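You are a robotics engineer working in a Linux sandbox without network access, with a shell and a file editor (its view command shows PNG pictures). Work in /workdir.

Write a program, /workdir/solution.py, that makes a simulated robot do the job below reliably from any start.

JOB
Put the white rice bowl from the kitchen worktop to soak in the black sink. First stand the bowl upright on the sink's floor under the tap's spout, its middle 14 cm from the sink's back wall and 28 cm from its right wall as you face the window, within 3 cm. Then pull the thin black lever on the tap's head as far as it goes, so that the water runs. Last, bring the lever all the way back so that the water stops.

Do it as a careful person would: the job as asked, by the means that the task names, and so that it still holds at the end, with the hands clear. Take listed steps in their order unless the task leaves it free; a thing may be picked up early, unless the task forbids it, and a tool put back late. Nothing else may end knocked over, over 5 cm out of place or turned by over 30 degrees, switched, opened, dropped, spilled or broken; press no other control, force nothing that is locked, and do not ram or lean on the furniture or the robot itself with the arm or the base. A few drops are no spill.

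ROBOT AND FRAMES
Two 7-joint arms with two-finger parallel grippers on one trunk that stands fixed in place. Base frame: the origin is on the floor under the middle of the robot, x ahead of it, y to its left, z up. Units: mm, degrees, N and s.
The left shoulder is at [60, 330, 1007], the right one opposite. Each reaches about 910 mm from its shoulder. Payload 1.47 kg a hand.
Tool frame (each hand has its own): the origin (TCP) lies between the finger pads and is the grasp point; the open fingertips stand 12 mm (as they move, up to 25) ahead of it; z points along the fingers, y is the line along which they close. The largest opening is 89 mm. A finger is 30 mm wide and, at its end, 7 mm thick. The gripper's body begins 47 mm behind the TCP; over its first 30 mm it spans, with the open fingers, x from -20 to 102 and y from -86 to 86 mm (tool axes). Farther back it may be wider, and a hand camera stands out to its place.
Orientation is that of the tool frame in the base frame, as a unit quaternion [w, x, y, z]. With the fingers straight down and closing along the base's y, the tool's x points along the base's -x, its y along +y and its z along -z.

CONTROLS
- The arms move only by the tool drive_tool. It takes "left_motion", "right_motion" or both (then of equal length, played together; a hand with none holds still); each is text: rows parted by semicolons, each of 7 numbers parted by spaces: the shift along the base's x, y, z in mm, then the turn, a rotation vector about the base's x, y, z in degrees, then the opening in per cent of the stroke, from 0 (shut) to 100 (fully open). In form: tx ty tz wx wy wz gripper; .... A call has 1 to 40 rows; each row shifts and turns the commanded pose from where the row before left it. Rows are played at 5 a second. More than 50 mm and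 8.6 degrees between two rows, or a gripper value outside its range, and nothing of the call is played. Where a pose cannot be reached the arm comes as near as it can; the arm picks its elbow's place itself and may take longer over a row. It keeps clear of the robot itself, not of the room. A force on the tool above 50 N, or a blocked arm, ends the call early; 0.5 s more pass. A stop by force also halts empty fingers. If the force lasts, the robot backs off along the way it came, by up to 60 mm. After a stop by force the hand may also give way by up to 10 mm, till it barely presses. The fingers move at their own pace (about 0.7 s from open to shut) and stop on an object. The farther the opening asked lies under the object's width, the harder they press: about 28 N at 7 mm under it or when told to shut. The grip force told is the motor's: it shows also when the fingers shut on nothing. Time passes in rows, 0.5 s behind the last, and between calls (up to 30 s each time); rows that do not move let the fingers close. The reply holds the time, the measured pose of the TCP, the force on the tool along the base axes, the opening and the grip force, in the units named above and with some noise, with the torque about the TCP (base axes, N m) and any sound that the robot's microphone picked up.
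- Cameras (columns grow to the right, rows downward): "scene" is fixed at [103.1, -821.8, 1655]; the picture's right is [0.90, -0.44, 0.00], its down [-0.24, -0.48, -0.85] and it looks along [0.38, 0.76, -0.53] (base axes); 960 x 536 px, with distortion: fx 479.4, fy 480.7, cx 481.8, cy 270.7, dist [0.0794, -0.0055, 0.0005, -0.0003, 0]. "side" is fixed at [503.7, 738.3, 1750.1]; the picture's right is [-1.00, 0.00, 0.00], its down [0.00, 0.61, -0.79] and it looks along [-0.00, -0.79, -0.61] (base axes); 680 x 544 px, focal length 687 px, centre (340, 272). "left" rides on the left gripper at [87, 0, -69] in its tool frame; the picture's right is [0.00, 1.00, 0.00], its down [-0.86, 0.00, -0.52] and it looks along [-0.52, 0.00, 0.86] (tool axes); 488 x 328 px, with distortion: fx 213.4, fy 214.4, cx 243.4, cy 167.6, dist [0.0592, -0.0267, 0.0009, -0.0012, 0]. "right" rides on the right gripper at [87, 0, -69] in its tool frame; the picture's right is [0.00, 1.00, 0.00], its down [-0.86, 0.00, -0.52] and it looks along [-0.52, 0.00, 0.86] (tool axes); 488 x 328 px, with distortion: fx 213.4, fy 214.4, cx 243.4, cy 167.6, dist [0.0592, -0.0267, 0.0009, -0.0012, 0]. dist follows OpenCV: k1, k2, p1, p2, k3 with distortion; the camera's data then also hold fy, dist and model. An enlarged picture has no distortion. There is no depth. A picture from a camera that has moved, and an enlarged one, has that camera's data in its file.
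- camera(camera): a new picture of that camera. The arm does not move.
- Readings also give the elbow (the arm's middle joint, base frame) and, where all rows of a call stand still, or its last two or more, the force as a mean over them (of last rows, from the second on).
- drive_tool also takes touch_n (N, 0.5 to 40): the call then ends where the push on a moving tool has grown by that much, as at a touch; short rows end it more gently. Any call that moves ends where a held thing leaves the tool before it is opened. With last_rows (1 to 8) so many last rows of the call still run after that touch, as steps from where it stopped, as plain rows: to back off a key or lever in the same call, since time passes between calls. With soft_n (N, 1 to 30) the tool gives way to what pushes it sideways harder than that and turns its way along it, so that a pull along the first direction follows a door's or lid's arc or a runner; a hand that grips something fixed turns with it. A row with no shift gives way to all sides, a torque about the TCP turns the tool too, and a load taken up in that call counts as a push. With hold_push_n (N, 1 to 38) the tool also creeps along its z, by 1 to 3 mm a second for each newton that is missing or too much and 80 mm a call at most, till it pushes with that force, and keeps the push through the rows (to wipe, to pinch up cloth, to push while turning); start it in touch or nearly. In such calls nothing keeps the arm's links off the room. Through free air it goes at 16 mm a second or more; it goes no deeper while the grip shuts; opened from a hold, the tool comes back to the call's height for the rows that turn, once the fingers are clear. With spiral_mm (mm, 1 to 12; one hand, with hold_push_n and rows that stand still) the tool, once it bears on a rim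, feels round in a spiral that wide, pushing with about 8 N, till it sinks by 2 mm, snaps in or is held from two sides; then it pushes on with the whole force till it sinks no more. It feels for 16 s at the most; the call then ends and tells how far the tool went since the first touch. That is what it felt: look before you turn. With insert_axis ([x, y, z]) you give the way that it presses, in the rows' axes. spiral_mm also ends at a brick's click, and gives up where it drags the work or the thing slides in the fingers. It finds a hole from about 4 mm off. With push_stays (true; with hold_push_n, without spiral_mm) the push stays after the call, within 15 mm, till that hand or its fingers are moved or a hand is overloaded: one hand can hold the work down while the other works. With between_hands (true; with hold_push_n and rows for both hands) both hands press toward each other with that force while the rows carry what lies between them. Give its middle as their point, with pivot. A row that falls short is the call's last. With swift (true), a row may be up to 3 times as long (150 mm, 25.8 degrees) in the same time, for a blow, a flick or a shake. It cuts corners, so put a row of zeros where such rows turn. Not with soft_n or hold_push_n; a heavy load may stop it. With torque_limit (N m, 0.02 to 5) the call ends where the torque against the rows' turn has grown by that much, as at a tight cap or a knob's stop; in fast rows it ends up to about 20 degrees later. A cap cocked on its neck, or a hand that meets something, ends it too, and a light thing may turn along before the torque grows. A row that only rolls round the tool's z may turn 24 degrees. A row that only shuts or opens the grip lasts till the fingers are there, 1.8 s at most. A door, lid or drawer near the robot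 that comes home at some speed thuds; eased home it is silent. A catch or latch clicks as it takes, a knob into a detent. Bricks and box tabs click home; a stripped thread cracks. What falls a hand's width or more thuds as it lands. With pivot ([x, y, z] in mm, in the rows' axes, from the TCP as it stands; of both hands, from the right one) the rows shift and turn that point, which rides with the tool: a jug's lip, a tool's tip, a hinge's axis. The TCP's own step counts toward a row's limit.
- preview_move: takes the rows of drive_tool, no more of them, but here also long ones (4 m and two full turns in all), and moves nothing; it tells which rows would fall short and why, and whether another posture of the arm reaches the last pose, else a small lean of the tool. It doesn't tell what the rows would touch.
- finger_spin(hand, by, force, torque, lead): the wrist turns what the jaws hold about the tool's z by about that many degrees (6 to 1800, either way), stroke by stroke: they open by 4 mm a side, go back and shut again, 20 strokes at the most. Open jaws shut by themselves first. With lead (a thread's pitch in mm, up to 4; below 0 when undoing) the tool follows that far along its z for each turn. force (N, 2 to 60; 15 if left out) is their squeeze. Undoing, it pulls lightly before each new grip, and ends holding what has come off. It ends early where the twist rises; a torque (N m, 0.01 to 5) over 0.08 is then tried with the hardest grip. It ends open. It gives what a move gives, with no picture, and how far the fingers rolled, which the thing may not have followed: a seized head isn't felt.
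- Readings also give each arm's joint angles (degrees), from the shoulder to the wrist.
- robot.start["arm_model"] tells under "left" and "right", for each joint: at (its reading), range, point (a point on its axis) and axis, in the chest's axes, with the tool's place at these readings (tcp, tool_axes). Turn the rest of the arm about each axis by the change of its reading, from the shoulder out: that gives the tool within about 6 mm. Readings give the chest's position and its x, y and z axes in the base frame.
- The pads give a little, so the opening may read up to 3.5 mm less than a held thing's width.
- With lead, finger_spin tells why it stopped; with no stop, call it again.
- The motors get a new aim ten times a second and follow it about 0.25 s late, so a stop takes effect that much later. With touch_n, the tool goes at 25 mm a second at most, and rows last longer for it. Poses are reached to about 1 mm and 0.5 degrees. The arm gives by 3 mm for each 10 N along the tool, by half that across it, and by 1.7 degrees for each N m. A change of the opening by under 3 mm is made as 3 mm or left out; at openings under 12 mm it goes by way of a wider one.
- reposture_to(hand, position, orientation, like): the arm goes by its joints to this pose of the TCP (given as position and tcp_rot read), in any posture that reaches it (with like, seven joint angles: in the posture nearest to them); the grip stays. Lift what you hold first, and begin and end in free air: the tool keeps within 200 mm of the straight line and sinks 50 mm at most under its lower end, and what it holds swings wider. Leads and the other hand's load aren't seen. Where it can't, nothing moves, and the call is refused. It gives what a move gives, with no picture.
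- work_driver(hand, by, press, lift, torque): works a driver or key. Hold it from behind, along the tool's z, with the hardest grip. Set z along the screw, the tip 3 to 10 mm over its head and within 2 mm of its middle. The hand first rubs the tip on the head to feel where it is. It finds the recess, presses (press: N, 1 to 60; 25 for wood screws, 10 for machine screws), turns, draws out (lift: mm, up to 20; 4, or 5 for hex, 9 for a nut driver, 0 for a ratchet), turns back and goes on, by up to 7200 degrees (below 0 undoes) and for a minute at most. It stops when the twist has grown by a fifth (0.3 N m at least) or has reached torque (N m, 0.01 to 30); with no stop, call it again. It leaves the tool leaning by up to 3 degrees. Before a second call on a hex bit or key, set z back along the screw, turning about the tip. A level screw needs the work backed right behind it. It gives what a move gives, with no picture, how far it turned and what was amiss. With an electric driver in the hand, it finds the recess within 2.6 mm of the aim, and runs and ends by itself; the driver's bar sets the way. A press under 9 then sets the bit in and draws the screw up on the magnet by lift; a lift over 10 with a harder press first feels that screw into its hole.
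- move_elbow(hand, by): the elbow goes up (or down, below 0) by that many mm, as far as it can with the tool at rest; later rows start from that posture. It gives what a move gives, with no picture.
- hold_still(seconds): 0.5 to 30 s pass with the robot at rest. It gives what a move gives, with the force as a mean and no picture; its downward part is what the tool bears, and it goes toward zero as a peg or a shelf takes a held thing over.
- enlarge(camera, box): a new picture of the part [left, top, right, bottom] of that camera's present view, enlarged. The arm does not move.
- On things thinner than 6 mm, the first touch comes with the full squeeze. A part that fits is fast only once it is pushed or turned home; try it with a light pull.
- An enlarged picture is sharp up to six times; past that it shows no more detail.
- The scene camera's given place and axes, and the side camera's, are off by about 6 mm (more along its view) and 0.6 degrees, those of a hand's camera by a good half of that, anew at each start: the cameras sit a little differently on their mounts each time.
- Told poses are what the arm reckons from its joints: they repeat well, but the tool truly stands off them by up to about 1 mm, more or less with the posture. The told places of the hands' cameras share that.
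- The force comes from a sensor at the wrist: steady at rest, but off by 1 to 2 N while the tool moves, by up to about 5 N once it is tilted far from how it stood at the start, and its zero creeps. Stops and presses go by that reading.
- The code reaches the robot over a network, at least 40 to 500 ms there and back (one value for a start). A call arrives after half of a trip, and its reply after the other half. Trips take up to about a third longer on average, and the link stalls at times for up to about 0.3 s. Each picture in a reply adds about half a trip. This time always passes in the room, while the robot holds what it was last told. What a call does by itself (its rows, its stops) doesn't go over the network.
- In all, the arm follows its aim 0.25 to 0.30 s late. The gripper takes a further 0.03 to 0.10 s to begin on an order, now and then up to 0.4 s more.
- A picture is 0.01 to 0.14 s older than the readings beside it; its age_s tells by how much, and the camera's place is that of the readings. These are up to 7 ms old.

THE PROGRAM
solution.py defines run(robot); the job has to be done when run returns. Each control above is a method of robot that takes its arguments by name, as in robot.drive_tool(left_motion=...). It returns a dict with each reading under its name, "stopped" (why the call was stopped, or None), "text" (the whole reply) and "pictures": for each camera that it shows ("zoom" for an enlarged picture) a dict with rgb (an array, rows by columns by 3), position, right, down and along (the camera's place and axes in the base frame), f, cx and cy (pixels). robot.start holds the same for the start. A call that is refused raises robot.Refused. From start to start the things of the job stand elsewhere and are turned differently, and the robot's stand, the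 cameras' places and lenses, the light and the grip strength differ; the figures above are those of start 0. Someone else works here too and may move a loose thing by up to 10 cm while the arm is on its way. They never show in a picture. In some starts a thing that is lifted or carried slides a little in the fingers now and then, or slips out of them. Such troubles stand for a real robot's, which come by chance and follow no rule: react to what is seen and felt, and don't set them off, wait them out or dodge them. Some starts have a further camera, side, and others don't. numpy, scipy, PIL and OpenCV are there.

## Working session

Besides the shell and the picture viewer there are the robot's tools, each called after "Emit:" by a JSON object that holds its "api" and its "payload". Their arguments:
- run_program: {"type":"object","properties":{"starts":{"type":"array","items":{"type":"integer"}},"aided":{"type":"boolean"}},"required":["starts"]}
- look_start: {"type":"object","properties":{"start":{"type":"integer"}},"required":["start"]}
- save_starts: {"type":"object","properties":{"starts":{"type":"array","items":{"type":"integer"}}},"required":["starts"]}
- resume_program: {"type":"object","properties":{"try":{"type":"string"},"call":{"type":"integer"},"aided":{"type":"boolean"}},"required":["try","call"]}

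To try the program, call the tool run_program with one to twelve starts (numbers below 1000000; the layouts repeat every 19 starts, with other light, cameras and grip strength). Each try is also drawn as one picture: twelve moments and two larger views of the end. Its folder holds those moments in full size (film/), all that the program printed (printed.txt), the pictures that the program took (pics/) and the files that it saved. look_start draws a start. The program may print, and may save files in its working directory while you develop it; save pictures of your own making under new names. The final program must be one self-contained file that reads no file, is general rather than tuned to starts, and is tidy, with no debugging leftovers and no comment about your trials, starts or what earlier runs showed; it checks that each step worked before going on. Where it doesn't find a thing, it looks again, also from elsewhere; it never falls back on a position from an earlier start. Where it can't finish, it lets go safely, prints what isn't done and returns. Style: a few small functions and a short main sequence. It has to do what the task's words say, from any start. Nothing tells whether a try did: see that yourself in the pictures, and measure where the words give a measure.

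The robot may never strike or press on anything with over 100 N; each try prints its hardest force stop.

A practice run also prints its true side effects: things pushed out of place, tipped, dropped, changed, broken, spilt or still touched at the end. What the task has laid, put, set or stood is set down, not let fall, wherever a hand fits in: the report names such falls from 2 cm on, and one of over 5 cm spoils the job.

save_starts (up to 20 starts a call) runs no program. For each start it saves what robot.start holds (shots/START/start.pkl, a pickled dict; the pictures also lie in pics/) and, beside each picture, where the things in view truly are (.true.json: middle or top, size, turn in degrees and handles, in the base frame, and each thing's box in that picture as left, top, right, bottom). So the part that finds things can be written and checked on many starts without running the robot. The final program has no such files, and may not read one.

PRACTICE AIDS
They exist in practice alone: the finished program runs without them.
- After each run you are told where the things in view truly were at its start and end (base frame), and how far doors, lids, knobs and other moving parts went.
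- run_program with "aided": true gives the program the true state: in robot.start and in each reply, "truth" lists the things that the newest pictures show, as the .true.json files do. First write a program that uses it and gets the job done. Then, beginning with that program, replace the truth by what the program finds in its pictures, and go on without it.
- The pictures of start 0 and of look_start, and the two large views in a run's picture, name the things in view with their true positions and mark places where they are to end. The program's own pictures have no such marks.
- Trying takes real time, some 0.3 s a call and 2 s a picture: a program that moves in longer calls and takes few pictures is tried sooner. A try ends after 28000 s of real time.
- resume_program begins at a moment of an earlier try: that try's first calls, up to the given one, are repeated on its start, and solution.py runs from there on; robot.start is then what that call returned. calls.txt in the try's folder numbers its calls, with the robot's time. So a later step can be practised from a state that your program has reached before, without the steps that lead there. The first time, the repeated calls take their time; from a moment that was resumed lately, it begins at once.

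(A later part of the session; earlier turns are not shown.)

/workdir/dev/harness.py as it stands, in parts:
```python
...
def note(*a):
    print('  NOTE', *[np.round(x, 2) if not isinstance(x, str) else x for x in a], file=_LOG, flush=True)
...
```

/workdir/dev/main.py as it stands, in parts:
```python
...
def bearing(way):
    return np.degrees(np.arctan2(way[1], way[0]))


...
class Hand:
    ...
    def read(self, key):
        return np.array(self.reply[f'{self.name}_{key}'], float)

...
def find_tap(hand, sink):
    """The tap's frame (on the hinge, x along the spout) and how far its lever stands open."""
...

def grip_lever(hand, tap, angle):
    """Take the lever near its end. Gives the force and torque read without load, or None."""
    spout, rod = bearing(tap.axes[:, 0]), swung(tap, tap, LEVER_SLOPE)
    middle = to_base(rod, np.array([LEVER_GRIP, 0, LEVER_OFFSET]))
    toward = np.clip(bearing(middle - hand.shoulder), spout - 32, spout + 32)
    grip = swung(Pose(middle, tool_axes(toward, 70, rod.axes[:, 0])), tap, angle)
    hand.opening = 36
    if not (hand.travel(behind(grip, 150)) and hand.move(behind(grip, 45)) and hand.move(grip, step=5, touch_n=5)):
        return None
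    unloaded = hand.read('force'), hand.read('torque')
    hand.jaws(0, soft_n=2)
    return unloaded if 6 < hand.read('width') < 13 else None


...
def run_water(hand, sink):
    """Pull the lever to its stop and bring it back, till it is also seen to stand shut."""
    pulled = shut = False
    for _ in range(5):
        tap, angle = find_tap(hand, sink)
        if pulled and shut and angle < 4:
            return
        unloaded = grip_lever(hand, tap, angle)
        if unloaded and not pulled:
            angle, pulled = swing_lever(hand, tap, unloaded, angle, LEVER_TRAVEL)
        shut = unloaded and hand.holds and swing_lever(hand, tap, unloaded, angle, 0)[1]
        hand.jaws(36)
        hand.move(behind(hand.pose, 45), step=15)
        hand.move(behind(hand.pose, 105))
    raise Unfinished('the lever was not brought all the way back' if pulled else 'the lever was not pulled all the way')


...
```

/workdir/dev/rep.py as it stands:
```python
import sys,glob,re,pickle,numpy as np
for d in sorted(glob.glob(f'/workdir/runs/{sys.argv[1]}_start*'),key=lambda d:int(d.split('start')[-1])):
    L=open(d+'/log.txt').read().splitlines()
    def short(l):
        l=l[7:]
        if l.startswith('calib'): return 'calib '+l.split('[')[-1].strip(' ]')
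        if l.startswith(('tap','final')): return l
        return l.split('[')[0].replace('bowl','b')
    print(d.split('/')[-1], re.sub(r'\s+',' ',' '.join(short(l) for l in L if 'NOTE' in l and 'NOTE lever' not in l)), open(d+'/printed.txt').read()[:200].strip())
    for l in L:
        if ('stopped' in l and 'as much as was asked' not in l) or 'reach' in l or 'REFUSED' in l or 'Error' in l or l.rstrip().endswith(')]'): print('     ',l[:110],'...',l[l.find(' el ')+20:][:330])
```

Emit:
{"api": "run_program", "payload": {"starts": [119,124,125,126,127,128,129,130,131,132,133,134]}}

```text
start 119: the program ran to its end; ended at 135 s after 56 calls; force stops 0; side effects: none; picture: runs/021_start119/film.png
truly, at the start (base frame, mm): rice bowl middle [456.0, -255.0, 959.0], turned 180.0 degrees; kitchen sink top [645.0, 215.0, 775.0], turned -90.0 degrees; kitchen tap lever middle [735.0, 188.0, 1211.0], turned to -0.0 degrees (shut 0.0, open 40.0); induction hob minus button middle [450.0, -455.0, 936.0], slid to -0.0 (shut 0.0, open 3.0); induction hob plus button middle [450.0, -575.0, 936.0], slid to -0.0 (shut 0.0, open 3.0); induction hob power button middle [450.0, -640.0, 936.0], slid to -0.0 (shut 0.0, open 3.0)
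truly, at the end (base frame, mm): rice bowl middle [700.0, 151.0, 804.0], turned -136.0 degrees; kitchen sink top [645.0, 215.0, 775.0], turned -90.0 degrees; kitchen tap lever middle [735.0, 188.0, 1211.0], turned to -0.0 degrees (shut 0.0, open 40.0)
truly, parts that move: kitchen tap lever turns from 0 (shut) to 40 (open) degrees: -0 at the start, -0 to 40 on the way, -0 at the end; induction hob minus button slides from 0 (shut) to 3 (open) mm: -0 at the start, -0 to -0 on the way, -0 at the end; induction hob plus button slides from 0 (shut) to 3 (open) mm: -0 at the start, -0 to -0 on the way, -0 at the end; induction hob power button slides from 0 (shut) to 3 (open) mm: -0 at the start, -0 to -0 on the way, -0 at the end; dish soap pump slides from 0 (shut) to 13 (open) mm: -0 at the start, -0 to -0 on the way, -0 at the end; hand soap pump slides from 0 (shut) to 13 (open) mm: -0 at the start, -0 to -0 on the way, -0 at the end; kitchen window handle turns from 0 (shut) to 85 (open) degrees: 0 at the start, 0 to 0 on the way, 0 at the end

start 124: the program ran to its end; ended at 107 s after 46 calls; force stops 0; side effects: none; picture: runs/021_start124/film.png
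truly, at the start (base frame, mm): rice bowl middle [675.0, 140.0, 959.0], turned 135.0 degrees; kitchen sink top [516.0, 608.0, 775.0], turned -45.0 degrees; kitchen tap lever middle [599.0, 652.0, 1211.0], turned to -0.0 degrees (shut 0.0, open 40.0)
truly, at the end (base frame, mm): rice bowl middle [598.0, 607.0, 804.0], turned 140.0 degrees; kitchen sink top [516.0, 608.0, 775.0], turned -45.0 degrees; kitchen tap lever middle [599.0, 652.0, 1211.0], turned to -0.0 degrees (shut 0.0, open 40.0)
truly, parts that move: kitchen tap lever turns from 0 (shut) to 40 (open) degrees: -0 at the start, -0 to 40 on the way, -0 at the end; induction hob minus button slides from 0 (shut) to 3 (open) mm: -0 at the start, -0 to -0 on the way, -0 at the end; induction hob plus button slides from 0 (shut) to 3 (open) mm: -0 at the start, -0 to -0 on the way, -0 at the end; induction hob power button slides from 0 (shut) to 3 (open) mm: -0 at the start, -0 to -0 on the way, -0 at the end; plastic waste bin right lid turns from 0 (shut) to 84 (open) degrees: -0 at the start, -0 to -0 on the way, -0 at the end; plastic waste bin left lid turns from 0 (shut) to 84 (open) degrees: -0 at the start, -0 to -0 on the way, -0 at the end; can bin left lid turns from 0 (shut) to 84 (open) degrees: -0 at the start, -0 to -0 on the way, -0 at the end; dish soap pump slides from 0 (shut) to 13 (open) mm: -0 at the start, -0 to -0 on the way, -0 at the end

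start 125: the program ran to its end; ended at 116 s after 48 calls; force stops 0; side effects: none; picture: runs/021_start125/film.png
truly, at the start (base frame, mm): rice bowl middle [448.0, -196.0, 959.0], turned -1.0 degrees; kitchen sink top [645.0, 215.0, 775.0], turned -90.0 degrees; kitchen tap lever middle [735.0, 188.0, 1211.0], turned to -0.0 degrees (shut 0.0, open 40.0); induction hob minus button middle [450.0, -455.0, 936.0], slid to -0.0 (shut 0.0, open 3.0); induction hob plus button middle [450.0, -575.0, 936.0], slid to -0.0 (shut 0.0, open 3.0); induction hob power button middle [450.0, -640.0, 936.0], slid to -0.0 (shut 0.0, open 3.0)
truly, at the end (base frame, mm): rice bowl middle [699.0, 155.0, 804.0], turned -1.0 degrees; kitchen sink top [645.0, 215.0, 775.0], turned -90.0 degrees; kitchen tap lever middle [735.0, 188.0, 1211.0], turned to -0.0 degrees (shut 0.0, open 40.0)
truly, parts that move: kitchen tap lever turns from 0 (shut) to 40 (open) degrees: -0 at the start, -0 to 40 on the way, -0 at the end; induction hob minus button slides from 0 (shut) to 3 (open) mm: -0 at the start, -0 to -0 on the way, -0 at the end; induction hob plus button slides from 0 (shut) to 3 (open) mm: -0 at the start, -0 to -0 on the way, -0 at the end; induction hob power button slides from 0 (shut) to 3 (open) mm: -0 at the start, -0 to -0 on the way, -0 at the end; dish soap pump slides from 0 (shut) to 13 (open) mm: -0 at the start, -0 to -0 on the way, -0 at the end; hand soap pump slides from 0 (shut) to 13 (open) mm: -0 at the start, -0 to -0 on the way, -0 at the end; kitchen window handle turns from 0 (shut) to 85 (open) degrees: 0 at the start, 0 to 0 on the way, 0 at the end

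start 126: the program ran to its end; ended at 103 s after 48 calls; force stops 0; side effects: none; picture: runs/021_start126/film.png
truly, at the start (base frame, mm): rice bowl middle [459.0, -245.0, 959.0], turned 0.0 degrees; kitchen sink top [645.0, 215.0, 775.0], turned -90.0 degrees; kitchen tap lever middle [735.0, 188.0, 1211.0], turned to -0.0 degrees (shut 0.0, open 40.0)
truly, at the end (base frame, mm): rice bowl middle [699.0, 156.0, 804.0], turned 37.0 degrees; kitchen sink top [645.0, 215.0, 775.0], turned -90.0 degrees; kitchen tap lever middle [735.0, 188.0, 1211.0], turned to -0.0 degrees (shut 0.0, open 40.0)
truly, parts that move: kitchen tap lever turns from 0 (shut) to 40 (open) degrees: -0 at the start, -0 to 40 on the way, -0 at the end; induction hob minus button slides from 0 (shut) to 3 (open) mm: -0 at the start, -0 to -0 on the way, -0 at the end; induction hob plus button slides from 0 (shut) to 3 (open) mm: -0 at the start, -0 to -0 on the way, -0 at the end; induction hob power button slides from 0 (shut) to 3 (open) mm: -0 at the start, -0 to -0 on the way, -0 at the end; dish soap pump slides from 0 (shut) to 13 (open) mm: -0 at the start, -0 to -0 on the way, -0 at the end; hand soap pump slides from 0 (shut) to 13 (open) mm: -0 at the start, -0 to -0 on the way, -0 at the end; kitchen window handle turns from 0 (shut) to 85 (open) degrees: 0 at the start, 0 to 0 on the way, 0 at the end

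start 127: the program ran to its end; ended at 107 s after 46 calls; force stops 0; side effects: none; picture: runs/021_start127/film.png
truly, at the start (base frame, mm): rice bowl middle [502.0, -465.0, 959.0], turned 1.0 degrees; kitchen sink top [645.0, 15.0, 775.0], turned -90.0 degrees; kitchen tap lever middle [735.0, -12.0, 1211.0], turned to -0.0 degrees (shut 0.0, open 40.0)
truly, at the end (base frame, mm): rice bowl middle [706.0, -46.0, 804.0], turned -1.0 degrees; kitchen sink top [645.0, 15.0, 775.0], turned -90.0 degrees; kitchen tap lever middle [735.0, -13.0, 1212.0], turned to 0.0 degrees (shut 0.0, open 40.0)
truly, parts that move: kitchen tap lever turns from 0 (shut) to 40 (open) degrees: -0 at the start, -0 to 40 on the way, 0 at the end; induction hob minus button slides from 0 (shut) to 3 (open) mm: -0 at the start, -0 to -0 on the way, -0 at the end; induction hob plus button slides from 0 (shut) to 3 (open) mm: -0 at the start, -0 to -0 on the way, -0 at the end; induction hob power button slides from 0 (shut) to 3 (open) mm: -0 at the start, -0 to -0 on the way, -0 at the end; dish soap pump slides from 0 (shut) to 13 (open) mm: -0 at the start, -0 to -0 on the way, -0 at the end; hand soap pump slides from 0 (shut) to 13 (open) mm: -0 at the start, -0 to -0 on the way, -0 at the end; kitchen window handle turns from 0 (shut) to 85 (open) degrees: 0 at the start, 0 to 0 on the way, 0 at the end

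start 128: the program ran to its end; ended at 107 s after 47 calls; force stops 0; side effects: none; picture: runs/021_start128/film.png
truly, at the start (base frame, mm): rice bowl middle [420.0, -242.0, 959.0], turned 180.0 degrees; kitchen sink top [645.0, 215.0, 775.0], turned -90.0 degrees; kitchen tap lever middle [735.0, 187.0, 1211.0], turned to -0.0 degrees (shut 0.0, open 40.0)
truly, at the end (base frame, mm): rice bowl middle [702.0, 156.0, 804.0], turned -156.0 degrees; kitchen sink top [645.0, 215.0, 775.0], turned -90.0 degrees; kitchen tap lever middle [735.0, 187.0, 1212.0], turned to 0.2 degrees (shut 0.0, open 40.0)
truly, parts that move: kitchen tap lever turns from 0 (shut) to 40 (open) degrees: -0 at the start, -0 to 40 on the way, 0.2 at the end; induction hob minus button slides from 0 (shut) to 3 (open) mm: -0 at the start, -0 to -0 on the way, -0 at the end; induction hob plus button slides from 0 (shut) to 3 (open) mm: -0 at the start, -0 to -0 on the way, -0 at the end; induction hob power button slides from 0 (shut) to 3 (open) mm: -0 at the start, -0 to -0 on the way, -0 at the end; dish soap pump slides from 0 (shut) to 13 (open) mm: -0 at the start, -0 to -0 on the way, -0 at the end; hand soap pump slides from 0 (shut) to 13 (open) mm: -0 at the start, -0 to -0 on the way, -0 at the end

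start 129: the program ran to its end; ended at 110 s after 49 calls; force stops 0; side effects: none; picture: runs/021_start129/film.png
truly, at the start (base frame, mm): rice bowl middle [420.0, -30.0, 959.0], turned -90.0 degrees; kitchen sink top [645.0, 415.0, 775.0], turned -90.0 degrees; kitchen tap lever middle [735.0, 388.0, 1211.0], turned to -0.0 degrees (shut 0.0, open 40.0); induction hob plus button middle [450.0, -375.0, 936.0], slid to -0.0 (shut 0.0, open 3.0); induction hob minus button middle [450.0, -255.0, 936.0], slid to -0.0 (shut 0.0, open 3.0); induction hob power button middle [450.0, -440.0, 936.0], slid to -0.0 (shut 0.0, open 3.0)
truly, at the end (base frame, mm): rice bowl middle [701.0, 352.0, 804.0], turned -93.0 degrees; kitchen sink top [645.0, 415.0, 775.0], turned -90.0 degrees; kitchen tap lever middle [735.0, 388.0, 1211.0], turned to -0.0 degrees (shut 0.0, open 40.0)
truly, parts that move: kitchen tap lever turns from 0 (shut) to 40 (open) degrees: -0 at the start, -0 to 40 on the way, -0 at the end; induction hob plus button slides from 0 (shut) to 3 (open) mm: -0 at the start, -0 to -0 on the way, -0 at the end; induction hob minus button slides from 0 (shut) to 3 (open) mm: -0 at the start, -0 to -0 on the way, -0 at the end; induction hob power button slides from 0 (shut) to 3 (open) mm: -0 at the start, -0 to -0 on the way, -0 at the end; dish soap pump slides from 0 (shut) to 13 (open) mm: -0 at the start, -0 to -0 on the way, -0 at the end; hand soap pump slides from 0 (shut) to 13 (open) mm: -0 at the start, -0 to -0 on the way, -0 at the end; kitchen window handle turns from 0 (shut) to 85 (open) degrees: 0 at the start, 0 to 0 on the way, 0 at the end

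start 130: the program ran to its end; ended at 113 s after 51 calls; force stops 0; side effects: none; picture: runs/021_start130/film.png
truly, at the start (base frame, mm): rice bowl middle [420.0, -430.0, 959.0], turned -90.0 degrees; kitchen sink top [645.0, 15.0, 775.0], turned -90.0 degrees; kitchen tap lever middle [735.0, -12.0, 1211.0], turned to -0.0 degrees (shut 0.0, open 40.0); dish rack middle [655.0, 495.0, 1004.0], turned -90.0 degrees
truly, at the end (base frame, mm): rice bowl middle [702.0, -45.0, 804.0], turned -88.0 degrees; kitchen sink top [645.0, 15.0, 775.0], turned -90.0 degrees; kitchen tap lever middle [735.0, -12.0, 1211.0], turned to -0.0 degrees (shut 0.0, open 40.0)
truly, parts that move: kitchen tap lever turns from 0 (shut) to 40 (open) degrees: -0 at the start, -0 to 40 on the way, -0 at the end; induction hob minus button slides from 0 (shut) to 3 (open) mm: -0 at the start, -0 to -0 on the way, -0 at the end; induction hob plus button slides from 0 (shut) to 3 (open) mm: -0 at the start, -0 to -0 on the way, -0 at the end; induction hob power button slides from 0 (shut) to 3 (open) mm: -0 at the start, -0 to -0 on the way, -0 at the end; dish soap pump slides from 0 (shut) to 13 (open) mm: -0 at the start, -0 to -0 on the way, -0 at the end; hand soap pump slides from 0 (shut) to 13 (open) mm: -0 at the start, -0 to -0 on the way, -0 at the end; kitchen window handle turns from 0 (shut) to 85 (open) degrees: 0 at the start, 0 to 0 on the way, 0 at the end

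start 131: the program ran to its end; ended at 114 s after 54 calls; force stops 0; side effects: none; picture: runs/021_start131/film.png
truly, at the start (base frame, mm): rice bowl middle [420.0, -430.0, 959.0], turned -90.0 degrees; kitchen sink top [645.0, 15.0, 775.0], turned -90.0 degrees; kitchen tap lever middle [735.0, -13.0, 1211.0], turned to -0.0 degrees (shut 0.0, open 40.0)
truly, at the end (base frame, mm): rice bowl middle [706.0, -45.0, 804.0], turned -89.0 degrees; kitchen sink top [645.0, 15.0, 775.0], turned -90.0 degrees; kitchen tap lever middle [735.0, -13.0, 1211.0], turned to -0.0 degrees (shut 0.0, open 40.0)
truly, parts that move: kitchen tap lever turns from 0 (shut) to 40 (open) degrees: -0 at the start, -0 to 40 on the way, -0 at the end; induction hob minus button slides from 0 (shut) to 3 (open) mm: -0 at the start, -0 to -0 on the way, -0 at the end; induction hob plus button slides from 0 (shut) to 3 (open) mm: -0 at the start, -0 to -0 on the way, -0 at the end; induction hob power button slides from 0 (shut) to 3 (open) mm: -0 at the start, -0 to -0 on the way, -0 at the end; dish soap pump slides from 0 (shut) to 13 (open) mm: -0 at the start, -0 to -0 on the way, -0 at the end; hand soap pump slides from 0 (shut) to 13 (open) mm: -0 at the start, -0 to -0 on the way, -0 at the end; kitchen window handle turns from 0 (shut) to 85 (open) degrees: 0 at the start, 0 to 0 on the way, 0 at the end

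start 132: the program ran to its end; ended at 104 s after 47 calls; force stops 0; side effects: none; picture: runs/021_start132/film.png
truly, at the start (base frame, mm): rice bowl middle [420.0, -430.0, 959.0], turned -90.0 degrees; kitchen sink top [645.0, 15.0, 775.0], turned -90.0 degrees; kitchen tap lever middle [735.0, -13.0, 1211.0], turned to -0.0 degrees (shut 0.0, open 40.0)
truly, at the end (base frame, mm): rice bowl middle [700.0, -47.0, 804.0], turned -87.0 degrees; kitchen sink top [645.0, 15.0, 775.0], turned -90.0 degrees; kitchen tap lever middle [735.0, -13.0, 1212.0], turned to 0.0 degrees (shut 0.0, open 40.0)
truly, parts that move: kitchen tap lever turns from 0 (shut) to 40 (open) degrees: -0 at the start, -0 to 40 on the way, 0 at the end; induction hob minus button slides from 0 (shut) to 3 (open) mm: -0 at the start, -0 to -0 on the way, -0 at the end; induction hob plus button slides from 0 (shut) to 3 (open) mm: -0 at the start, -0 to -0 on the way, -0 at the end; induction hob power button slides from 0 (shut) to 3 (open) mm: -0 at the start, -0 to -0 on the way, -0 at the end; dish soap pump slides from 0 (shut) to 13 (open) mm: -0 at the start, -0 to -0 on the way, -0 at the end; hand soap pump slides from 0 (shut) to 13 (open) mm: -0 at the start, -0 to -0 on the way, -0 at the end; kitchen window handle turns from 0 (shut) to 85 (open) degrees: 0 at the start, 0 to 0 on the way, 0 at the end

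start 133: the program ran to its end; ended at 156 s after 60 calls; force stops 0; side effects: none; picture: runs/021_start133/film.png
truly, at the start (base frame, mm): rice bowl middle [416.0, -414.0, 959.0], turned 89.0 degrees; kitchen sink top [595.0, 65.0, 775.0], turned -90.0 degrees; kitchen tap lever middle [685.0, 37.0, 1211.0], turned to -0.0 degrees (shut 0.0, open 40.0)
truly, at the end (base frame, mm): rice bowl middle [654.0, 4.0, 804.0], turned 58.0 degrees; kitchen sink top [595.0, 65.0, 775.0], turned -90.0 degrees; kitchen tap lever middle [685.0, 37.0, 1212.0], turned to 0.1 degrees (shut 0.0, open 40.0)
truly, parts that move: kitchen tap lever turns from 0 (shut) to 40 (open) degrees: -0 at the start, -0 to 40 on the way, 0.1 at the end; induction hob minus button slides from 0 (shut) to 3 (open) mm: -0 at the start, -0 to -0 on the way, -0 at the end; induction hob plus button slides from 0 (shut) to 3 (open) mm: -0 at the start, -0 to -0 on the way, -0 at the end; induction hob power button slides from 0 (shut) to 3 (open) mm: -0 at the start, -0 to -0 on the way, -0 at the end; dish soap pump slides from 0 (shut) to 13 (open) mm: -0 at the start, -0 to -0 on the way, -0 at the end; hand soap pump slides from 0 (shut) to 13 (open) mm: -0 at the start, -0 to -0 on the way, -0 at the end; kitchen window handle turns from 0 (shut) to 85 (open) degrees: 0 at the start, 0 to 0 on the way, 0 at the end

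start 134: the program ran to its end; ended at 113 s after 56 calls; force stops 0; side effects: none; picture: runs/021_start134/film.png
truly, at the start (base frame, mm): rice bowl middle [397.0, -494.0, 959.0], turned 90.0 degrees; kitchen sink top [645.0, 15.0, 775.0], turned -90.0 degrees; kitchen tap lever middle [735.0, -13.0, 1211.0], turned to -0.0 degrees (shut 0.0, open 40.0); dish rack middle [655.0, 495.0, 1004.0], turned -90.0 degrees
truly, at the end (base frame, mm): rice bowl middle [700.0, -49.0, 804.0], turned 90.0 degrees; kitchen sink top [645.0, 15.0, 775.0], turned -90.0 degrees; kitchen tap lever middle [735.0, -13.0, 1212.0], turned to 0.0 degrees (shut 0.0, open 40.0)
truly, parts that move: kitchen tap lever turns from 0 (shut) to 40 (open) degrees: -0 at the start, -0 to 40 on the way, 0 at the end; induction hob minus button slides from 0 (shut) to 3 (open) mm: -0 at the start, -0 to -0 on the way, -0 at the end; induction hob plus button slides from 0 (shut) to 3 (open) mm: -0 at the start, -0 to -0 on the way, -0 at the end; induction hob power button slides from 0 (shut) to 3 (open) mm: -0 at the start, -0 to -0 on the way, -0 at the end; dish soap pump slides from 0 (shut) to 13 (open) mm: -0 at the start, -0 to -0 on the way, -0 at the end; hand soap pump slides from 0 (shut) to 13 (open) mm: -0 at the start, -0 to -0 on the way, -0 at the end
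```

```bash
cd /workdir; python3 dev/rep.py 021; echo; grep -n "" runs/021_start133/log.txt | sed -n '5,45p' | cut -c1-230
```

```text
021_start119 sink 1.15 b 1.68 calib 0.71 grip -46.01 -1 b 0.99 b 0.71 b 0.81 grip -50.85 -1 b 1.0 b 0.9 b 0.73 b 0.99 tap 0.8 [ 1.03 1.28 -0.11 0.66] swung 41.88 1.0 swung 0.14 1.0 tap 0.78 [ 1.67 1.38 -0.07 0.74] b 0.8 final [-5.23 -4.59 -0. ] 0.0 
021_start124 sink 1.01 b 1.79 calib 0.74 grip 23.58 -1 b 1.0 b 0.89 b 0.88 b 0.98 tap 0.82 [ 0.94 2.95 -0.31 1.47] swung 43.15 1.0 swung 1.0 1.0 tap 0.81 [ 0.38 1.85 -0.27 0.98] b 0.86 final [-2.6 0.32 0. ] 0.0 
021_start125 sink 1.35 b 2.06 calib 0.78 grip -13.61 -1 b 0.98 b 0.91 b 0.86 b 0.99 tap 0.84 [ 0.68 1.86 -0.66 0.17] swung 41.68 1.0 swung -0.57 1.0 tap 0.82 [ 0.82 1.57 -0.4 -0.07] b 0.92 final [-6.43 0.29 0. ] 0.0 
021_start126 sink 1.49 b 1.81 calib 0.76 grip -44.82 -1 b 0.98 b 0.9 b 0.84 b 0.99 tap 0.86 [ 1.55 -0.83 -0.26 0.26] swung 41.41 1.0 swung -0.48 1.0 tap 0.85 [ 0.5 -0.86 -0.27 0.34] b 0.92 final [-6.86 0.34 -0. ] 0.0 
021_start127 sink 1.75 b 2.49 calib 0.6 grip 22.86 -1 b 0.97 b 0.91 b 0.85 b 0.99 tap 0.79 [5.18 1.17 0.02 1.13] swung 42.2 1.0 swung -2.06 1.0 tap 0.77 [6.44 0.85 0.24 1.78] b 0.79 final [ 1.62 -2.19 0. ] 0.0 
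021_start128 sink 1.52 b 2.37 calib 0.74 grip -37.81 -1 b 0.99 b 0.88 b 0.85 b 1.0 tap 0.85 [ 1.09 4.43 -1.15 0.6 ] swung 41.0 1.0 swung -0.33 1.0 tap 0.86 [ 0.19 3.99 -1.03 -0.29] b 0.74 final [-3.42 2.26 -0. ] 0.0 
021_start129 sink 1.07 b 1.72 calib 0.72 grip 5.18 -1 b 0.97 b 0.89 b 0.84 b 1.0 tap 0.77 [6.07 1.47 0.29 1.88] swung 42.37 1.0 swung -1.41 1.0 tap 0.78 [3.58 0.87 0.59 0.35] b 0.77 final [-5.42 -3.07 0. ] 0.0 
      34 drive left 5 {'soft_n': 3} t 83.3 p [ 718.   371.2 1240.8] F [10.5  5.6  1.3] w 9.8 q [ -88   11   89  113  ...    [('left hand out of reach, approached as far as the arm can', 'row 1 (row 1: joint 5, 7 at its end (1 is at the shoulder); short by 0.0 mm and 0.0 degree')]
021_start130 sink 1.56 b 1.31 b 0.94 calib 0.75 grip 24.36 -1 b 0.98 b 0.91 b 0.83 b 1.0 tap 0.85 [ 1.91 -0.51 0.02 0.52] swung 42.06 1.0 swung -1.49 1.0 tap 0.84 [ 2.93 0.1 -0.04 0.77] b 0.89 final [-3.69 -0.97 0. ] 0.0 
021_start131 sink 1.77 b 1.99 calib 0.73 grip 24.02 -1 b 0.94 b 0.91 b 0.99 grip 22.23 -1 b 0.99 b 0.88 b 0.83 b 0.99 tap 0.81 [4.31 0.43 0.04 1.89] swung 42.24 1.0 swung -0.84 1.0 tap 0.79 [ 3.34 -0.77 0.13 0.4 ] b 0.91 final [ 0.53 -0.17 -0. ] 0.0 
021_start132 sink 1.78 b 2.14 calib 0.76 grip 24.13 -1 b 0.96 b 0.91 b 0.81 b 0.99 tap 0.84 [ 2.31 2.7 -1.09 0.43] swung 42.13 1.0 swung -1.51 1.0 tap 0.87 [-0.07 0.98 -0.63 -0.87] b 0.94 final [-5.69 -2.1 0. ] 0.0 
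021_start133 sink 1.83 b 1.37 b 0.95 calib 0.66 grip 28.27 -1 b 0.98 b 0.69 b 0.94 grip 49.29 -1 b 0.98 b 0.89 b 0.81 b 0.99 tap 0.8 [ 5.76 1.8 -0.23 0.45] swung 42.58 1.0 swung -2.9 1.0 tap 0.83 [ 4.43 1.18 -0.26 0.68] b 0.8 final [-0.07 -0.88 0. ] 0.0 
021_start134 sink 1.58 b 2.15 calib 0.75 grip 23.68 -1 b 0.98 b 0.82 b 0.99 grip 24.21 -1 b 0.99 b 0.9 b 0.76 b 0.99 tap 0.85 [ 2.8 1.18 -0.13 0.96] swung 41.77 1.0 swung -1.78 1.0 tap 0.85 [2.49 0.6 0.12 0.39] b 0.85 final [-5.44 -4.64 0. ] 0.0 

5:3 drive left 9 {} t 21.9 p [ 427.2   47.  1347.1] F [ 0.2 -0.7  0.3] w 0.0 q [ 31 -24   4  97   3  62  -2] el [  -3  364 1296]   
6:4 camera left t None (None, None)
7:  NOTE bowl 0.95 [ 416.41 -403.94  987.      0.      0.      0.  ]
8:5 repos left 1 {} t 27.2 p [ 117.   654.9 1286.5] F [ 0.1 -0.2  0. ] w 0.0 q [-80 -13   0  75   0 118   0] el [  58  317 1304]   
9:6 repos right 1 {} t 30.7 p [ 326.6 -135.8 1287.1] F [ 0.1 -0.2  0. ] w 88.8 q [ 35 -12   1  74   0 118   0] el [  49 -336 1304]   
10:7 drive right 9 {} t 34.8 p [ 424.3  -65.8 1346.8] F [0.3 0.1 0.5] w 0.0 q [ 34 -26   1  99   1  62  -1] el [  -9 -375 1293]   
11:8 camera right t None (None, None)
12:  NOTE calib 0 [596.43  63.77  -0.21   2.18  -2.8   -3.93   0.28   0.02   0.34] [0.66]
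13:  NOTE grip 28.27 -1
14:9 drive right 16 {} t 42.1 p [ 324.6 -453.9 1080.1] F [-0.1  0.2  0.3] w 44.8 q [ -4 -56 -26 144   0  71  39] el [-156 -337 1211]   
15:10 camera right t None (None, None)
16:  NOTE bowl 0.98 [ 415.89 -416.58  987.      1.08    0.29    0.  ]
17:11 drive right 2 {} t 45.4 p [ 348.3 -453.6 1027.7] F [0.3 0.1 0.3] w 44.8 q [ -3 -51 -28 150   0  61  37] el [-139 -345 1228]   
18:12 camera right t None (None, None)
19:  NOTE bowl 0.69 [ 348.44 -385.53  987.22    1.32   -0.37    0.  ]
20:13 drive right 5 {} t 49.1 p [ 348.1 -453.6 1027.9] F [0.1 0.1 0.3] w 44.8 q [ -3 -51 -28 150   0  61  37] el [-140 -345 1227]   
21:14 drive right 4 {} t 51.0 p [ 328.7 -464.6 1073. ] F [0.3 0.  0. ] w 44.8 q [ -3 -54 -28 143  -1  70  38] el [-149 -342 1219]   
22:15 drive right 2 {} t 52.4 p [ 301.4 -480.5 1134.8] F [0.5 0.2 0.3] w 44.8 q [ -4 -54 -28 132   0  82  37] el [-149 -339 1218]   
23:16 camera right t None (None, None)
24:  NOTE bowl 0.94 [ 348.19 -384.44  986.94    1.42   -0.46    0.  ]
25:  NOTE grip 49.29 -1
26:17 drive right 5 {} t 56.0 p [ 279.  -465.5 1078.3] F [ 0.1 -0.1  0.4] w 44.8 q [  2 -59 -36 139  -3  84  19] el [-167 -370 1196]   
27:18 camera right t None (None, None)
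28:  NOTE bowl 0.98 [ 348.03 -384.48  986.96    0.89   -0.79    0.  ]
29:19 drive right 2 {} t 59.1 p [ 297.6 -443.1 1026.5] F [0.1 0.  0.3] w 44.8 q [  1 -59 -36 149  -4  75  20] el [-168 -365 1195]   
30:20 camera right t None (None, None)
31:  NOTE bowl 0.89 [ 348.26 -384.36  986.66    0.87   -0.2     0.  ]
32:21 drive right 12 {'touch_n': 4} t 64.2 p [ 315.3 -422.1  973.4] F [0.5 0.2 0.4] w 44.8 q [  2 -57 -38 158  -5  64  20] el [-162 -371 1201]   
33:22 camera right t None (None, None)
34:  NOTE bowl 0.81 [ 349.29 -384.82  986.09    1.54    0.49    0.  ]
35:23 drive right 5 {} t 68.5 p [ 316.1 -422.1  975. ] F [-0.3  0.3  2.9] w 5.6 q [  2 -57 -37 158  -5  64  20] el [-162 -371 1201]   
36:24 drive right 3 {} t 70.2 p [ 316.7 -422.5 1002. ] F [ 0.2  0.1 -1.1] w 5.6 q [  3 -56 -35 153  -3  69  22] el [-158 -373 1205]   
37:25 drive right 24 {} t 76.0 p [613.6 -20.4 844.4] F [ 0.5 -0.4 -1. ] w 5.2 q [ 34  26  -4 114   6  12  86] el [ 210 -235 1246]   
38:26 drive right 18 {'touch_n': 3} t 80.3 p [612.9 -20.1 821.4] F [ 0.8  0.3 -0.5] w 5.2 q [ 33  29  -4 115   6   8  85] el [ 220 -229 1237]  stopped in row 15 (right hand): the force on the tool changed by as much as was asked; 
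39:27 drive right 5 {} t 82.8 p [613.2 -19.9 821.7] F [0.5 0.1 0.1] w 36.0 q [ 33  29  -3 114   6   9  85] el [ 220 -229 1237]   
40:28 drive right 4 {} t 84.7 p [592.4 -31.6 866.2] F [0.5 0.3 0.1] w 36.0 q [ 35  20  -5 120   5  13  86] el [ 187 -248 1264]   
41:29 drive right 2 {} t 86.4 p [565.1 -47.2 928.7] F [ 0.3  0.2 -0.1] w 36.0 q [ 36   8  -7 124   2  20  88] el [ 140 -279 1289]   
42:30 camera right t None (None, None)
43:  NOTE bowl 0.99 [654.06   1.44 831.73   0.18  -0.26   0.  ]
44:31 drive right 18 {} t 92.7 p [ 493.    41.4 1226.4] F [0.2 0.3 0.1] w 88.4 q [ 35  -6  23 109 -78  62  98] el [  63 -302 1303]   
45:32 camera right t None (None, None)
```

```bash
cd /workdir; sed -n '/^2[2-9] /p;/^[34][0-9] /p;/NOTE swung/p' runs/021_start129/log.txt | cut -c1-330; echo; python3 - <<'E'
import glob,re,numpy as np
for d in sorted(glob.glob('/workdir/runs/02[1]_start*')+glob.glob('/workdir/runs/01[128]_start*')):
    L=open(d+'/log.txt').read().splitlines()
    i=[k for k,l in enumerate(L) if "'soft_n': 2" in l]
    if not i: continue
    Q=np.array([re.search(r' q \[(.*?)\]',l).group(1).split() for l in L[i[0]:] if ' q [' in l][:16],int)
    print(d[-12:],int(d.split('start')[-1])%19,L[i[0]].split()[2],'q5',Q[:,4].min(),Q[:,4].max(),'q6',Q[:,5].min(),Q[:,5].max(),'q7',Q[:,6].min(),Q[:,6].max()) if abs(Q[:,[4,6]]).max()>140 else None
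E
```

```text
22 drive left 4 {} t 65.7 p [ 711.1  389.1 1236.6] F [ 0.3  0.  -0.2] w 31.6 q [-73  -2  68 113   6  -4  24] el [ 110  326 1300]   
23 drive left 9 {'touch_n': 5} t 68.3 p [ 753.1  394.  1220.4] F [ 0.2  0.3 -0.2] w 31.6 q [-44  11  36 100 -56  -1  77] el [ 153  377 1286]   
24 drive left 5 {'soft_n': 2} t 70.3 p [ 752.9  394.9 1219.9] F [-0.9  2.1 -0.3] w 9.8 q [-44  11  36 100 -56  -1  77] el [ 152  377 1286]   
25 drive left 16 {'soft_n': 3} t 74.2 p [ 726.6  376.4 1239.2] F [4.6 2.  1.1] w 9.8 q [ -82   10   83  106 -172   29  176] el [ 120  382 1294]   
26 drive left 2 {} t 75.2 p [ 725.   375.4 1239.5] F [3.7 1.3 0.9] w 9.8 q [ -85   12   86  107 -172   31  174] el [ 118  389 1293]   
27 drive left 2 {} t 76.2 p [ 723.4  374.4 1240. ] F [3.5 1.2 1.2] w 9.8 q [ -86   13   88  109 -173   33  173] el [ 117  396 1292]   
28 drive left 2 {} t 77.3 p [ 721.9  373.4 1240.2] F [4.5 1.4 2. ] w 9.8 q [ -87   15   90  110 -174   36  171] el [ 116  404 1290]   
29 drive left 2 {} t 78.3 p [ 720.6  372.5 1240.5] F [2.1 1.5 2.4] w 9.8 q [ -88   17   91  111 -175   38  169] el [ 116  412 1288]   
30 drive left 2 {} t 79.3 p [ 718.8  371.5 1240.8] F [3.8 0.9 2.9] w 9.8 q [ -88   20   92  112 -176   40  166] el [ 116  428 1282]   
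31 drive left 2 {} t 80.4 p [ 718.2  371.5 1240.8] F [5.4 1.9 2.4] w 9.8 q [ -85   42   98  113 -175   43  142] el [ 130  515 1230]   
32 drive left 2 {} t 81.4 p [ 718.2  371.5 1240.8] F [5.7 1.8 2.4] w 9.8 q [ -85   42   98  113 -175   43  142] el [ 130  515 1230]   
33 drive left 2 {} t 82.5 p [ 718.   371.1 1240.8] F [18.1  4.1  1.3] w 9.8 q [ -88   10   89  113 -175   43  175] el [ 114  382 1295]   
34 drive left 5 {'soft_n': 3} t 83.3 p [ 718.   371.2 1240.8] F [10.5  5.6  1.3] w 9.8 q [ -88   11   89  113 -175   43  174] el [ 114  383 1295]   [('left hand out of reach, approached as far as the arm can', 'row 1 (row 1: joint 5, 7 at its end (1 is at the shoulder); short by 0.0 mm and 0.0 degree')]
  NOTE swung 42.37 1.0
35 drive left 18 {'soft_n': 3} t 87.5 p [ 748.4  392.5 1225.2] F [-1.1  3.9  0.3] w 9.8 q [-55  14  48  94 -98   1 114] el [ 153  395 1282]   
36 drive left 2 {} t 88.6 p [ 749.5  393.2 1224. ] F [-2.3  3.4 -0.2] w 9.8 q [-56  14  48  95 -90   1 106] el [ 153  395 1282]   
37 drive left 2 {} t 89.6 p [ 750.6  393.9 1222.9] F [-3.   3.6 -0.8] w 9.8 q [-57  15  50  96 -82   1  98] el [ 152  398 1282]   
38 drive left 2 {} t 90.6 p [ 751.5  394.8 1221.5] F [-0.5  3.1 -0.8] w 9.8 q [-59  15  53  97 -74   2  91] el [ 151  401 1281]   
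39 drive left 2 {} t 91.7 p [ 752.7  395.4 1220.1] F [-1.5  3.1 -1.6] w 9.8 q [-62  16  57  98 -68   4  84] el [ 151  407 1280]   
40 drive left 2 {} t 92.9 p [ 752.7  395.4 1220.2] F [-4.4  2.7 -1.8] w 9.8 q [-63  17  60  98 -65   5  81] el [ 150  410 1279]   
41 drive left 2 {} t 93.9 p [ 752.9  395.3 1219.9] F [-7.5  3.3 -0.1] w 10.1 q [-66  18  63  98 -62   7  77] el [ 150  415 1278]   
42 drive left 5 {'soft_n': 3} t 95.6 p [ 752.9  395.3 1219.9] F [ 1.  -0.5  2.2] w 9.8 q [-66  19  63  98 -62   6  76] el [ 150  416 1277]   
  NOTE swung -1.41 1.0
43 drive left 5 {} t 98.2 p [ 752.7  396.6 1218.8] F [ 0.1  0.2 -0.2] w 31.6 q [-65  18  62  98 -62   6  77] el [ 150  414 1278]   
44 drive left 3 {} t 99.5 p [ 710.1  393.8 1233.8] F [ 0.2  0.4 -0.3] w 31.6 q [-95  11  90 108 -50   3  68] el [ 107  393 1294]   
45 drive left 4 {} t 101.7 p [ 612.9  386.3 1269.9] F [0.2 0.2 0.1] w 31.6 q [-130   31  132  120  -66   18   76] el [  11  447 1276]   
46 drive left 8 {} t 105.3 p [ 542.5  389.9 1227.3] F [ 0.3 -0.1 -0.3] w 88.9 q [-132   52  128  136  -78   12   41] el [ -50  516 1212]   
47 camera left t None (None, None)
48 drive left 8 {} t 109.4 p [ 427.2  287.8 1347.4] F [ 0.2  0.  -0.3] w 0.0 q [-124   45  161  105  -35   77   25] el [ -22  482 1249]   
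49 camera left t None (None, None)

011_start110 15 left q5 -173 -49 q6 0 40 q7 70 176
/012_start15 15 left q5 -172 -30 q6 -1 42 q7 54 176
s/012_start2 2 left q5 -148 -58 q6 10 44 q7 95 161
/018_start15 15 left q5 -172 -46 q6 0 43 q7 68 176
s/018_start3 3 left q5 -148 -58 q6 10 45 q7 96 161
s/018_start4 4 left q5 69 169 q6 -3 31 q7 -69 19
s/018_start6 6 left q5 -150 -82 q6 24 49 q7 105 154
021_start129 15 left q5 -176 -56 q6 -1 43 q7 77 176
```

```bash
cd /workdir/dev; python3 - <<'E'
s=open('main.py').read()
def rep(a,b):
    global s
    assert s.count(a)==1,(a,s.count(a))
    s=s.replace(a,b)
rep('''def grip_lever(hand, tap, angle):
    """Take the lever near its end. Gives the force and torque read without load, or None."""''','''def grip_lever(hand, tap, angle, veer):
    """Take the lever near its end, veering off the straight reach. Gives the unloaded force and torque, or None."""''')
rep("np.clip(bearing(middle - hand.shoulder), spout - 32, spout + 32)","np.clip(bearing(middle - hand.shoulder), spout - 32, spout + 32) + veer")
rep('''    for _ in range(5):
        tap, angle = find_tap(hand, sink)''','''    for veer in (0, 12, 0, 24, 0):
        tap, angle = find_tap(hand, sink)''')
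rep("grip_lever(hand, tap, angle)\n        if unloaded","grip_lever(hand, tap, angle, veer)\n        if unloaded")
open('main.py','w').write(s)
E
cat > inject3.py <<'E'


# ---- test only: force the other headings
import zlib
_run3 = run
def run(robot):
    global grip_lever
    veer = (12, 24)[zlib.crc32(robot.start['pictures']['scene']['rgb'].tobytes()) % 2]
    g = grip_lever
    grip_lever = lambda hand, tap, angle, v: g(hand, tap, angle, veer)
    note('VEER', veer)
    _run3(robot)
E
cat main.py harness.py inject3.py > ../solution.py
```

```text
(no output)
```

Emit:
{"api": "run_program", "payload": {"starts": [15,34,53,4,10,16], "aided": true}}

```text
start 15: the program ran to its end; ended at 114 s after 55 calls; force stops 0; side effects: none; picture: runs/022_start15/film.png
truly, at the start (base frame, mm): rice bowl middle [420.0, -30.0, 959.0], turned -90.0 degrees; kitchen sink top [645.0, 415.0, 775.0], turned -90.0 degrees; kitchen tap lever middle [735.0, 388.0, 1211.0], turned to -0.0 degrees (shut 0.0, open 40.0); induction hob plus button middle [450.0, -375.0, 936.0], slid to -0.0 (shut 0.0, open 3.0); induction hob minus button middle [450.0, -255.0, 936.0], slid to -0.0 (shut 0.0, open 3.0); induction hob power button middle [450.0, -440.0, 936.0], slid to -0.0 (shut 0.0, open 3.0)
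truly, at the end (base frame, mm): rice bowl middle [701.0, 356.0, 804.0], turned -95.0 degrees; kitchen sink top [645.0, 415.0, 775.0], turned -90.0 degrees; kitchen tap lever middle [735.0, 388.0, 1211.0], turned to -0.0 degrees (shut 0.0, open 40.0)
truly, parts that move: kitchen tap lever turns from 0 (shut) to 40 (open) degrees: -0 at the start, -0 to 40 on the way, -0 at the end; induction hob plus button slides from 0 (shut) to 3 (open) mm: -0 at the start, -0 to -0 on the way, -0 at the end; induction hob minus button slides from 0 (shut) to 3 (open) mm: -0 at the start, -0 to -0 on the way, -0 at the end; induction hob power button slides from 0 (shut) to 3 (open) mm: -0 at the start, -0 to -0 on the way, -0 at the end; plastic waste bin right lid turns from 0 (shut) to 84 (open) degrees: -0 at the start, -0 to -0 on the way, -0 at the end; can bin left lid turns from 0 (shut) to 84 (open) degrees: -0 at the start, -0 to -0 on the way, -0 at the end; dish soap pump slides from 0 (shut) to 13 (open) mm: -0 at the start, -0 to -0 on the way, -0 at the end; can bin right lid turns from 0 (shut) to 84 (open) degrees: -0 at the start, -0 to -0 on the way, -0 at the end

start 34: the program ran to its end; ended at 112 s after 47 calls; force stops 0; side effects: none; picture: runs/022_start34/film.png
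truly, at the start (base frame, mm): rice bowl middle [420.0, -30.0, 959.0], turned -90.0 degrees; kitchen sink top [645.0, 415.0, 775.0], turned -90.0 degrees; kitchen tap lever middle [735.0, 388.0, 1211.0], turned to -0.0 degrees (shut 0.0, open 40.0); induction hob plus button middle [450.0, -375.0, 936.0], slid to -0.0 (shut 0.0, open 3.0); induction hob minus button middle [450.0, -255.0, 936.0], slid to -0.0 (shut 0.0, open 3.0); induction hob power button middle [450.0, -440.0, 936.0], slid to -0.0 (shut 0.0, open 3.0)
truly, at the end (base frame, mm): rice bowl middle [699.0, 358.0, 804.0], turned -95.0 degrees; kitchen sink top [645.0, 415.0, 775.0], turned -90.0 degrees; kitchen tap lever middle [735.0, 388.0, 1211.0], turned to -0.0 degrees (shut 0.0, open 40.0)
truly, parts that move: kitchen tap lever turns from 0 (shut) to 40 (open) degrees: -0 at the start, -0 to 40 on the way, -0 at the end; induction hob plus button slides from 0 (shut) to 3 (open) mm: -0 at the start, -0 to -0 on the way, -0 at the end; induction hob minus button slides from 0 (shut) to 3 (open) mm: -0 at the start, -0 to -0 on the way, -0 at the end; induction hob power button slides from 0 (shut) to 3 (open) mm: -0 at the start, -0 to -0 on the way, -0 at the end; dish soap pump slides from 0 (shut) to 13 (open) mm: -0 at the start, -0 to -0 on the way, -0 at the end; hand soap pump slides from 0 (shut) to 13 (open) mm: -0 at the start, -0 to -0 on the way, -0 at the end; kitchen window handle turns from 0 (shut) to 85 (open) degrees: 0 at the start, 0 to 0 on the way, 0 at the end

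start 53: the program ran to its end; ended at 98 s after 47 calls; force stops 0; side effects: none; picture: runs/022_start53/film.png
truly, at the start (base frame, mm): rice bowl middle [420.0, -30.0, 959.0], turned -90.0 degrees; kitchen sink top [645.0, 415.0, 775.0], turned -90.0 degrees; kitchen tap lever middle [735.0, 388.0, 1211.0], turned to -0.0 degrees (shut 0.0, open 40.0); induction hob plus button middle [450.0, -375.0, 936.0], slid to -0.0 (shut 0.0, open 3.0); induction hob minus button middle [450.0, -255.0, 936.0], slid to -0.0 (shut 0.0, open 3.0); induction hob power button middle [450.0, -440.0, 936.0], slid to -0.0 (shut 0.0, open 3.0)
truly, at the end (base frame, mm): rice bowl middle [702.0, 354.0, 804.0], turned -92.0 degrees; kitchen sink top [645.0, 415.0, 775.0], turned -90.0 degrees; kitchen tap lever middle [735.0, 388.0, 1211.0], turned to -0.0 degrees (shut 0.0, open 40.0)
truly, parts that move: kitchen tap lever turns from 0 (shut) to 40 (open) degrees: -0 at the start, -0 to 40 on the way, -0 at the end; induction hob plus button slides from 0 (shut) to 3 (open) mm: -0 at the start, -0 to -0 on the way, -0 at the end; induction hob minus button slides from 0 (shut) to 3 (open) mm: -0 at the start, -0 to -0 on the way, -0 at the end; induction hob power button slides from 0 (shut) to 3 (open) mm: -0 at the start, -0 to -0 on the way, -0 at the end; dish soap pump slides from 0 (shut) to 13 (open) mm: -0 at the start, -0 to -0 on the way, -0 at the end; hand soap pump slides from 0 (shut) to 13 (open) mm: -0 at the start, -0 to -0 on the way, -0 at the end; kitchen window handle turns from 0 (shut) to 85 (open) degrees: 0 at the start, 0 to 0 on the way, 0 at the end

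start 4: the program ran to its end; ended at 146 s after 67 calls; force stops 0; side effects: none; picture: runs/022_start4/film.png
truly, at the start (base frame, mm): rice bowl middle [609.0, -198.0, 959.0], turned 0.0 degrees; kitchen sink top [795.0, 265.0, 775.0], turned -90.0 degrees; kitchen tap lever middle [885.0, 237.0, 1211.0], turned to -0.0 degrees (shut 0.0, open 40.0)
truly, at the end (base frame, mm): rice bowl middle [851.0, 207.0, 804.0], turned 29.0 degrees; kitchen sink top [795.0, 265.0, 775.0], turned -90.0 degrees; kitchen tap lever middle [885.0, 237.0, 1212.0], turned to 0.0 degrees (shut 0.0, open 40.0)
truly, parts that move: kitchen tap lever turns from 0 (shut) to 40 (open) degrees: -0 at the start, -0 to 40 on the way, 0 at the end; induction hob minus button slides from 0 (shut) to 3 (open) mm: -0 at the start, -0 to -0 on the way, -0 at the end; induction hob plus button slides from 0 (shut) to 3 (open) mm: -0 at the start, -0 to -0 on the way, -0 at the end; induction hob power button slides from 0 (shut) to 3 (open) mm: -0 at the start, -0 to -0 on the way, -0 at the end; plastic waste bin right lid turns from 0 (shut) to 84 (open) degrees: -0 at the start, -0 to -0 on the way, -0 at the end; plastic waste bin left lid turns from 0 (shut) to 84 (open) degrees: -0 at the start, -0 to -0 on the way, -0 at the end; can bin left lid turns from 0 (shut) to 84 (open) degrees: -0 at the start, -0 to -0 on the way, -0 at the end; dish soap pump slides from 0 (shut) to 13 (open) mm: -0 at the start, -0 to -0 on the way, -0 at the end

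start 10: the program ran to its end; ended at 106 s after 47 calls; force stops 0; side effects: none; picture: runs/022_start10/film.png
truly, at the start (base frame, mm): rice bowl middle [675.0, 140.0, 959.0], turned 135.0 degrees; kitchen sink top [516.0, 608.0, 775.0], turned -45.0 degrees; kitchen tap lever middle [599.0, 652.0, 1211.0], turned to -0.0 degrees (shut 0.0, open 40.0)
truly, at the end (base frame, mm): rice bowl middle [599.0, 607.0, 804.0], turned 141.0 degrees; kitchen sink top [516.0, 608.0, 775.0], turned -45.0 degrees; kitchen tap lever middle [599.0, 652.0, 1211.0], turned to -0.0 degrees (shut 0.0, open 40.0)
truly, parts that move: kitchen tap lever turns from 0 (shut) to 40 (open) degrees: -0 at the start, -0 to 40 on the way, -0 at the end; induction hob minus button slides from 0 (shut) to 3 (open) mm: -0 at the start, -0 to -0 on the way, -0 at the end; induction hob plus button slides from 0 (shut) to 3 (open) mm: -0 at the start, -0 to -0 on the way, -0 at the end; induction hob power button slides from 0 (shut) to 3 (open) mm: -0 at the start, -0 to -0 on the way, -0 at the end; plastic waste bin right lid turns from 0 (shut) to 84 (open) degrees: -0 at the start, -0 to -0 on the way, -0 at the end; plastic waste bin left lid turns from 0 (shut) to 84 (open) degrees: -0 at the start, -0 to -0 on the way, -0 at the end; can bin left lid turns from 0 (shut) to 84 (open) degrees: -0 at the start, -0 to -0 on the way, -0 at the end; dish soap pump slides from 0 (shut) to 13 (open) mm: -0 at the start, -0 to -0 on the way, -0 at the end

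start 16: the program ran to its end; ended at 109 s after 54 calls; force stops 0; side effects: none; picture: runs/022_start16/film.png
truly, at the start (base frame, mm): rice bowl middle [420.0, -430.0, 959.0], turned -90.0 degrees; kitchen sink top [645.0, 15.0, 775.0], turned -90.0 degrees; kitchen tap lever middle [735.0, -13.0, 1211.0], turned to -0.0 degrees (shut 0.0, open 40.0)
truly, at the end (base frame, mm): rice bowl middle [703.0, -49.0, 804.0], turned -90.0 degrees; kitchen sink top [645.0, 15.0, 775.0], turned -90.0 degrees; kitchen tap lever middle [735.0, -13.0, 1211.0], turned to -0.0 degrees (shut 0.0, open 40.0)
truly, parts that move: kitchen tap lever turns from 0 (shut) to 40 (open) degrees: -0 at the start, -0 to 40 on the way, -0 at the end; induction hob minus button slides from 0 (shut) to 3 (open) mm: -0 at the start, -0 to -0 on the way, -0 at the end; induction hob plus button slides from 0 (shut) to 3 (open) mm: -0 at the start, -0 to -0 on the way, -0 at the end; induction hob power button slides from 0 (shut) to 3 (open) mm: -0 at the start, -0 to -0 on the way, -0 at the end; dish soap pump slides from 0 (shut) to 13 (open) mm: -0 at the start, -0 to -0 on the way, -0 at the end; hand soap pump slides from 0 (shut) to 13 (open) mm: -0 at the start, -0 to -0 on the way, -0 at the end; kitchen window handle turns from 0 (shut) to 85 (open) degrees: 0 at the start, 0 to 0 on the way, 0 at the end
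```

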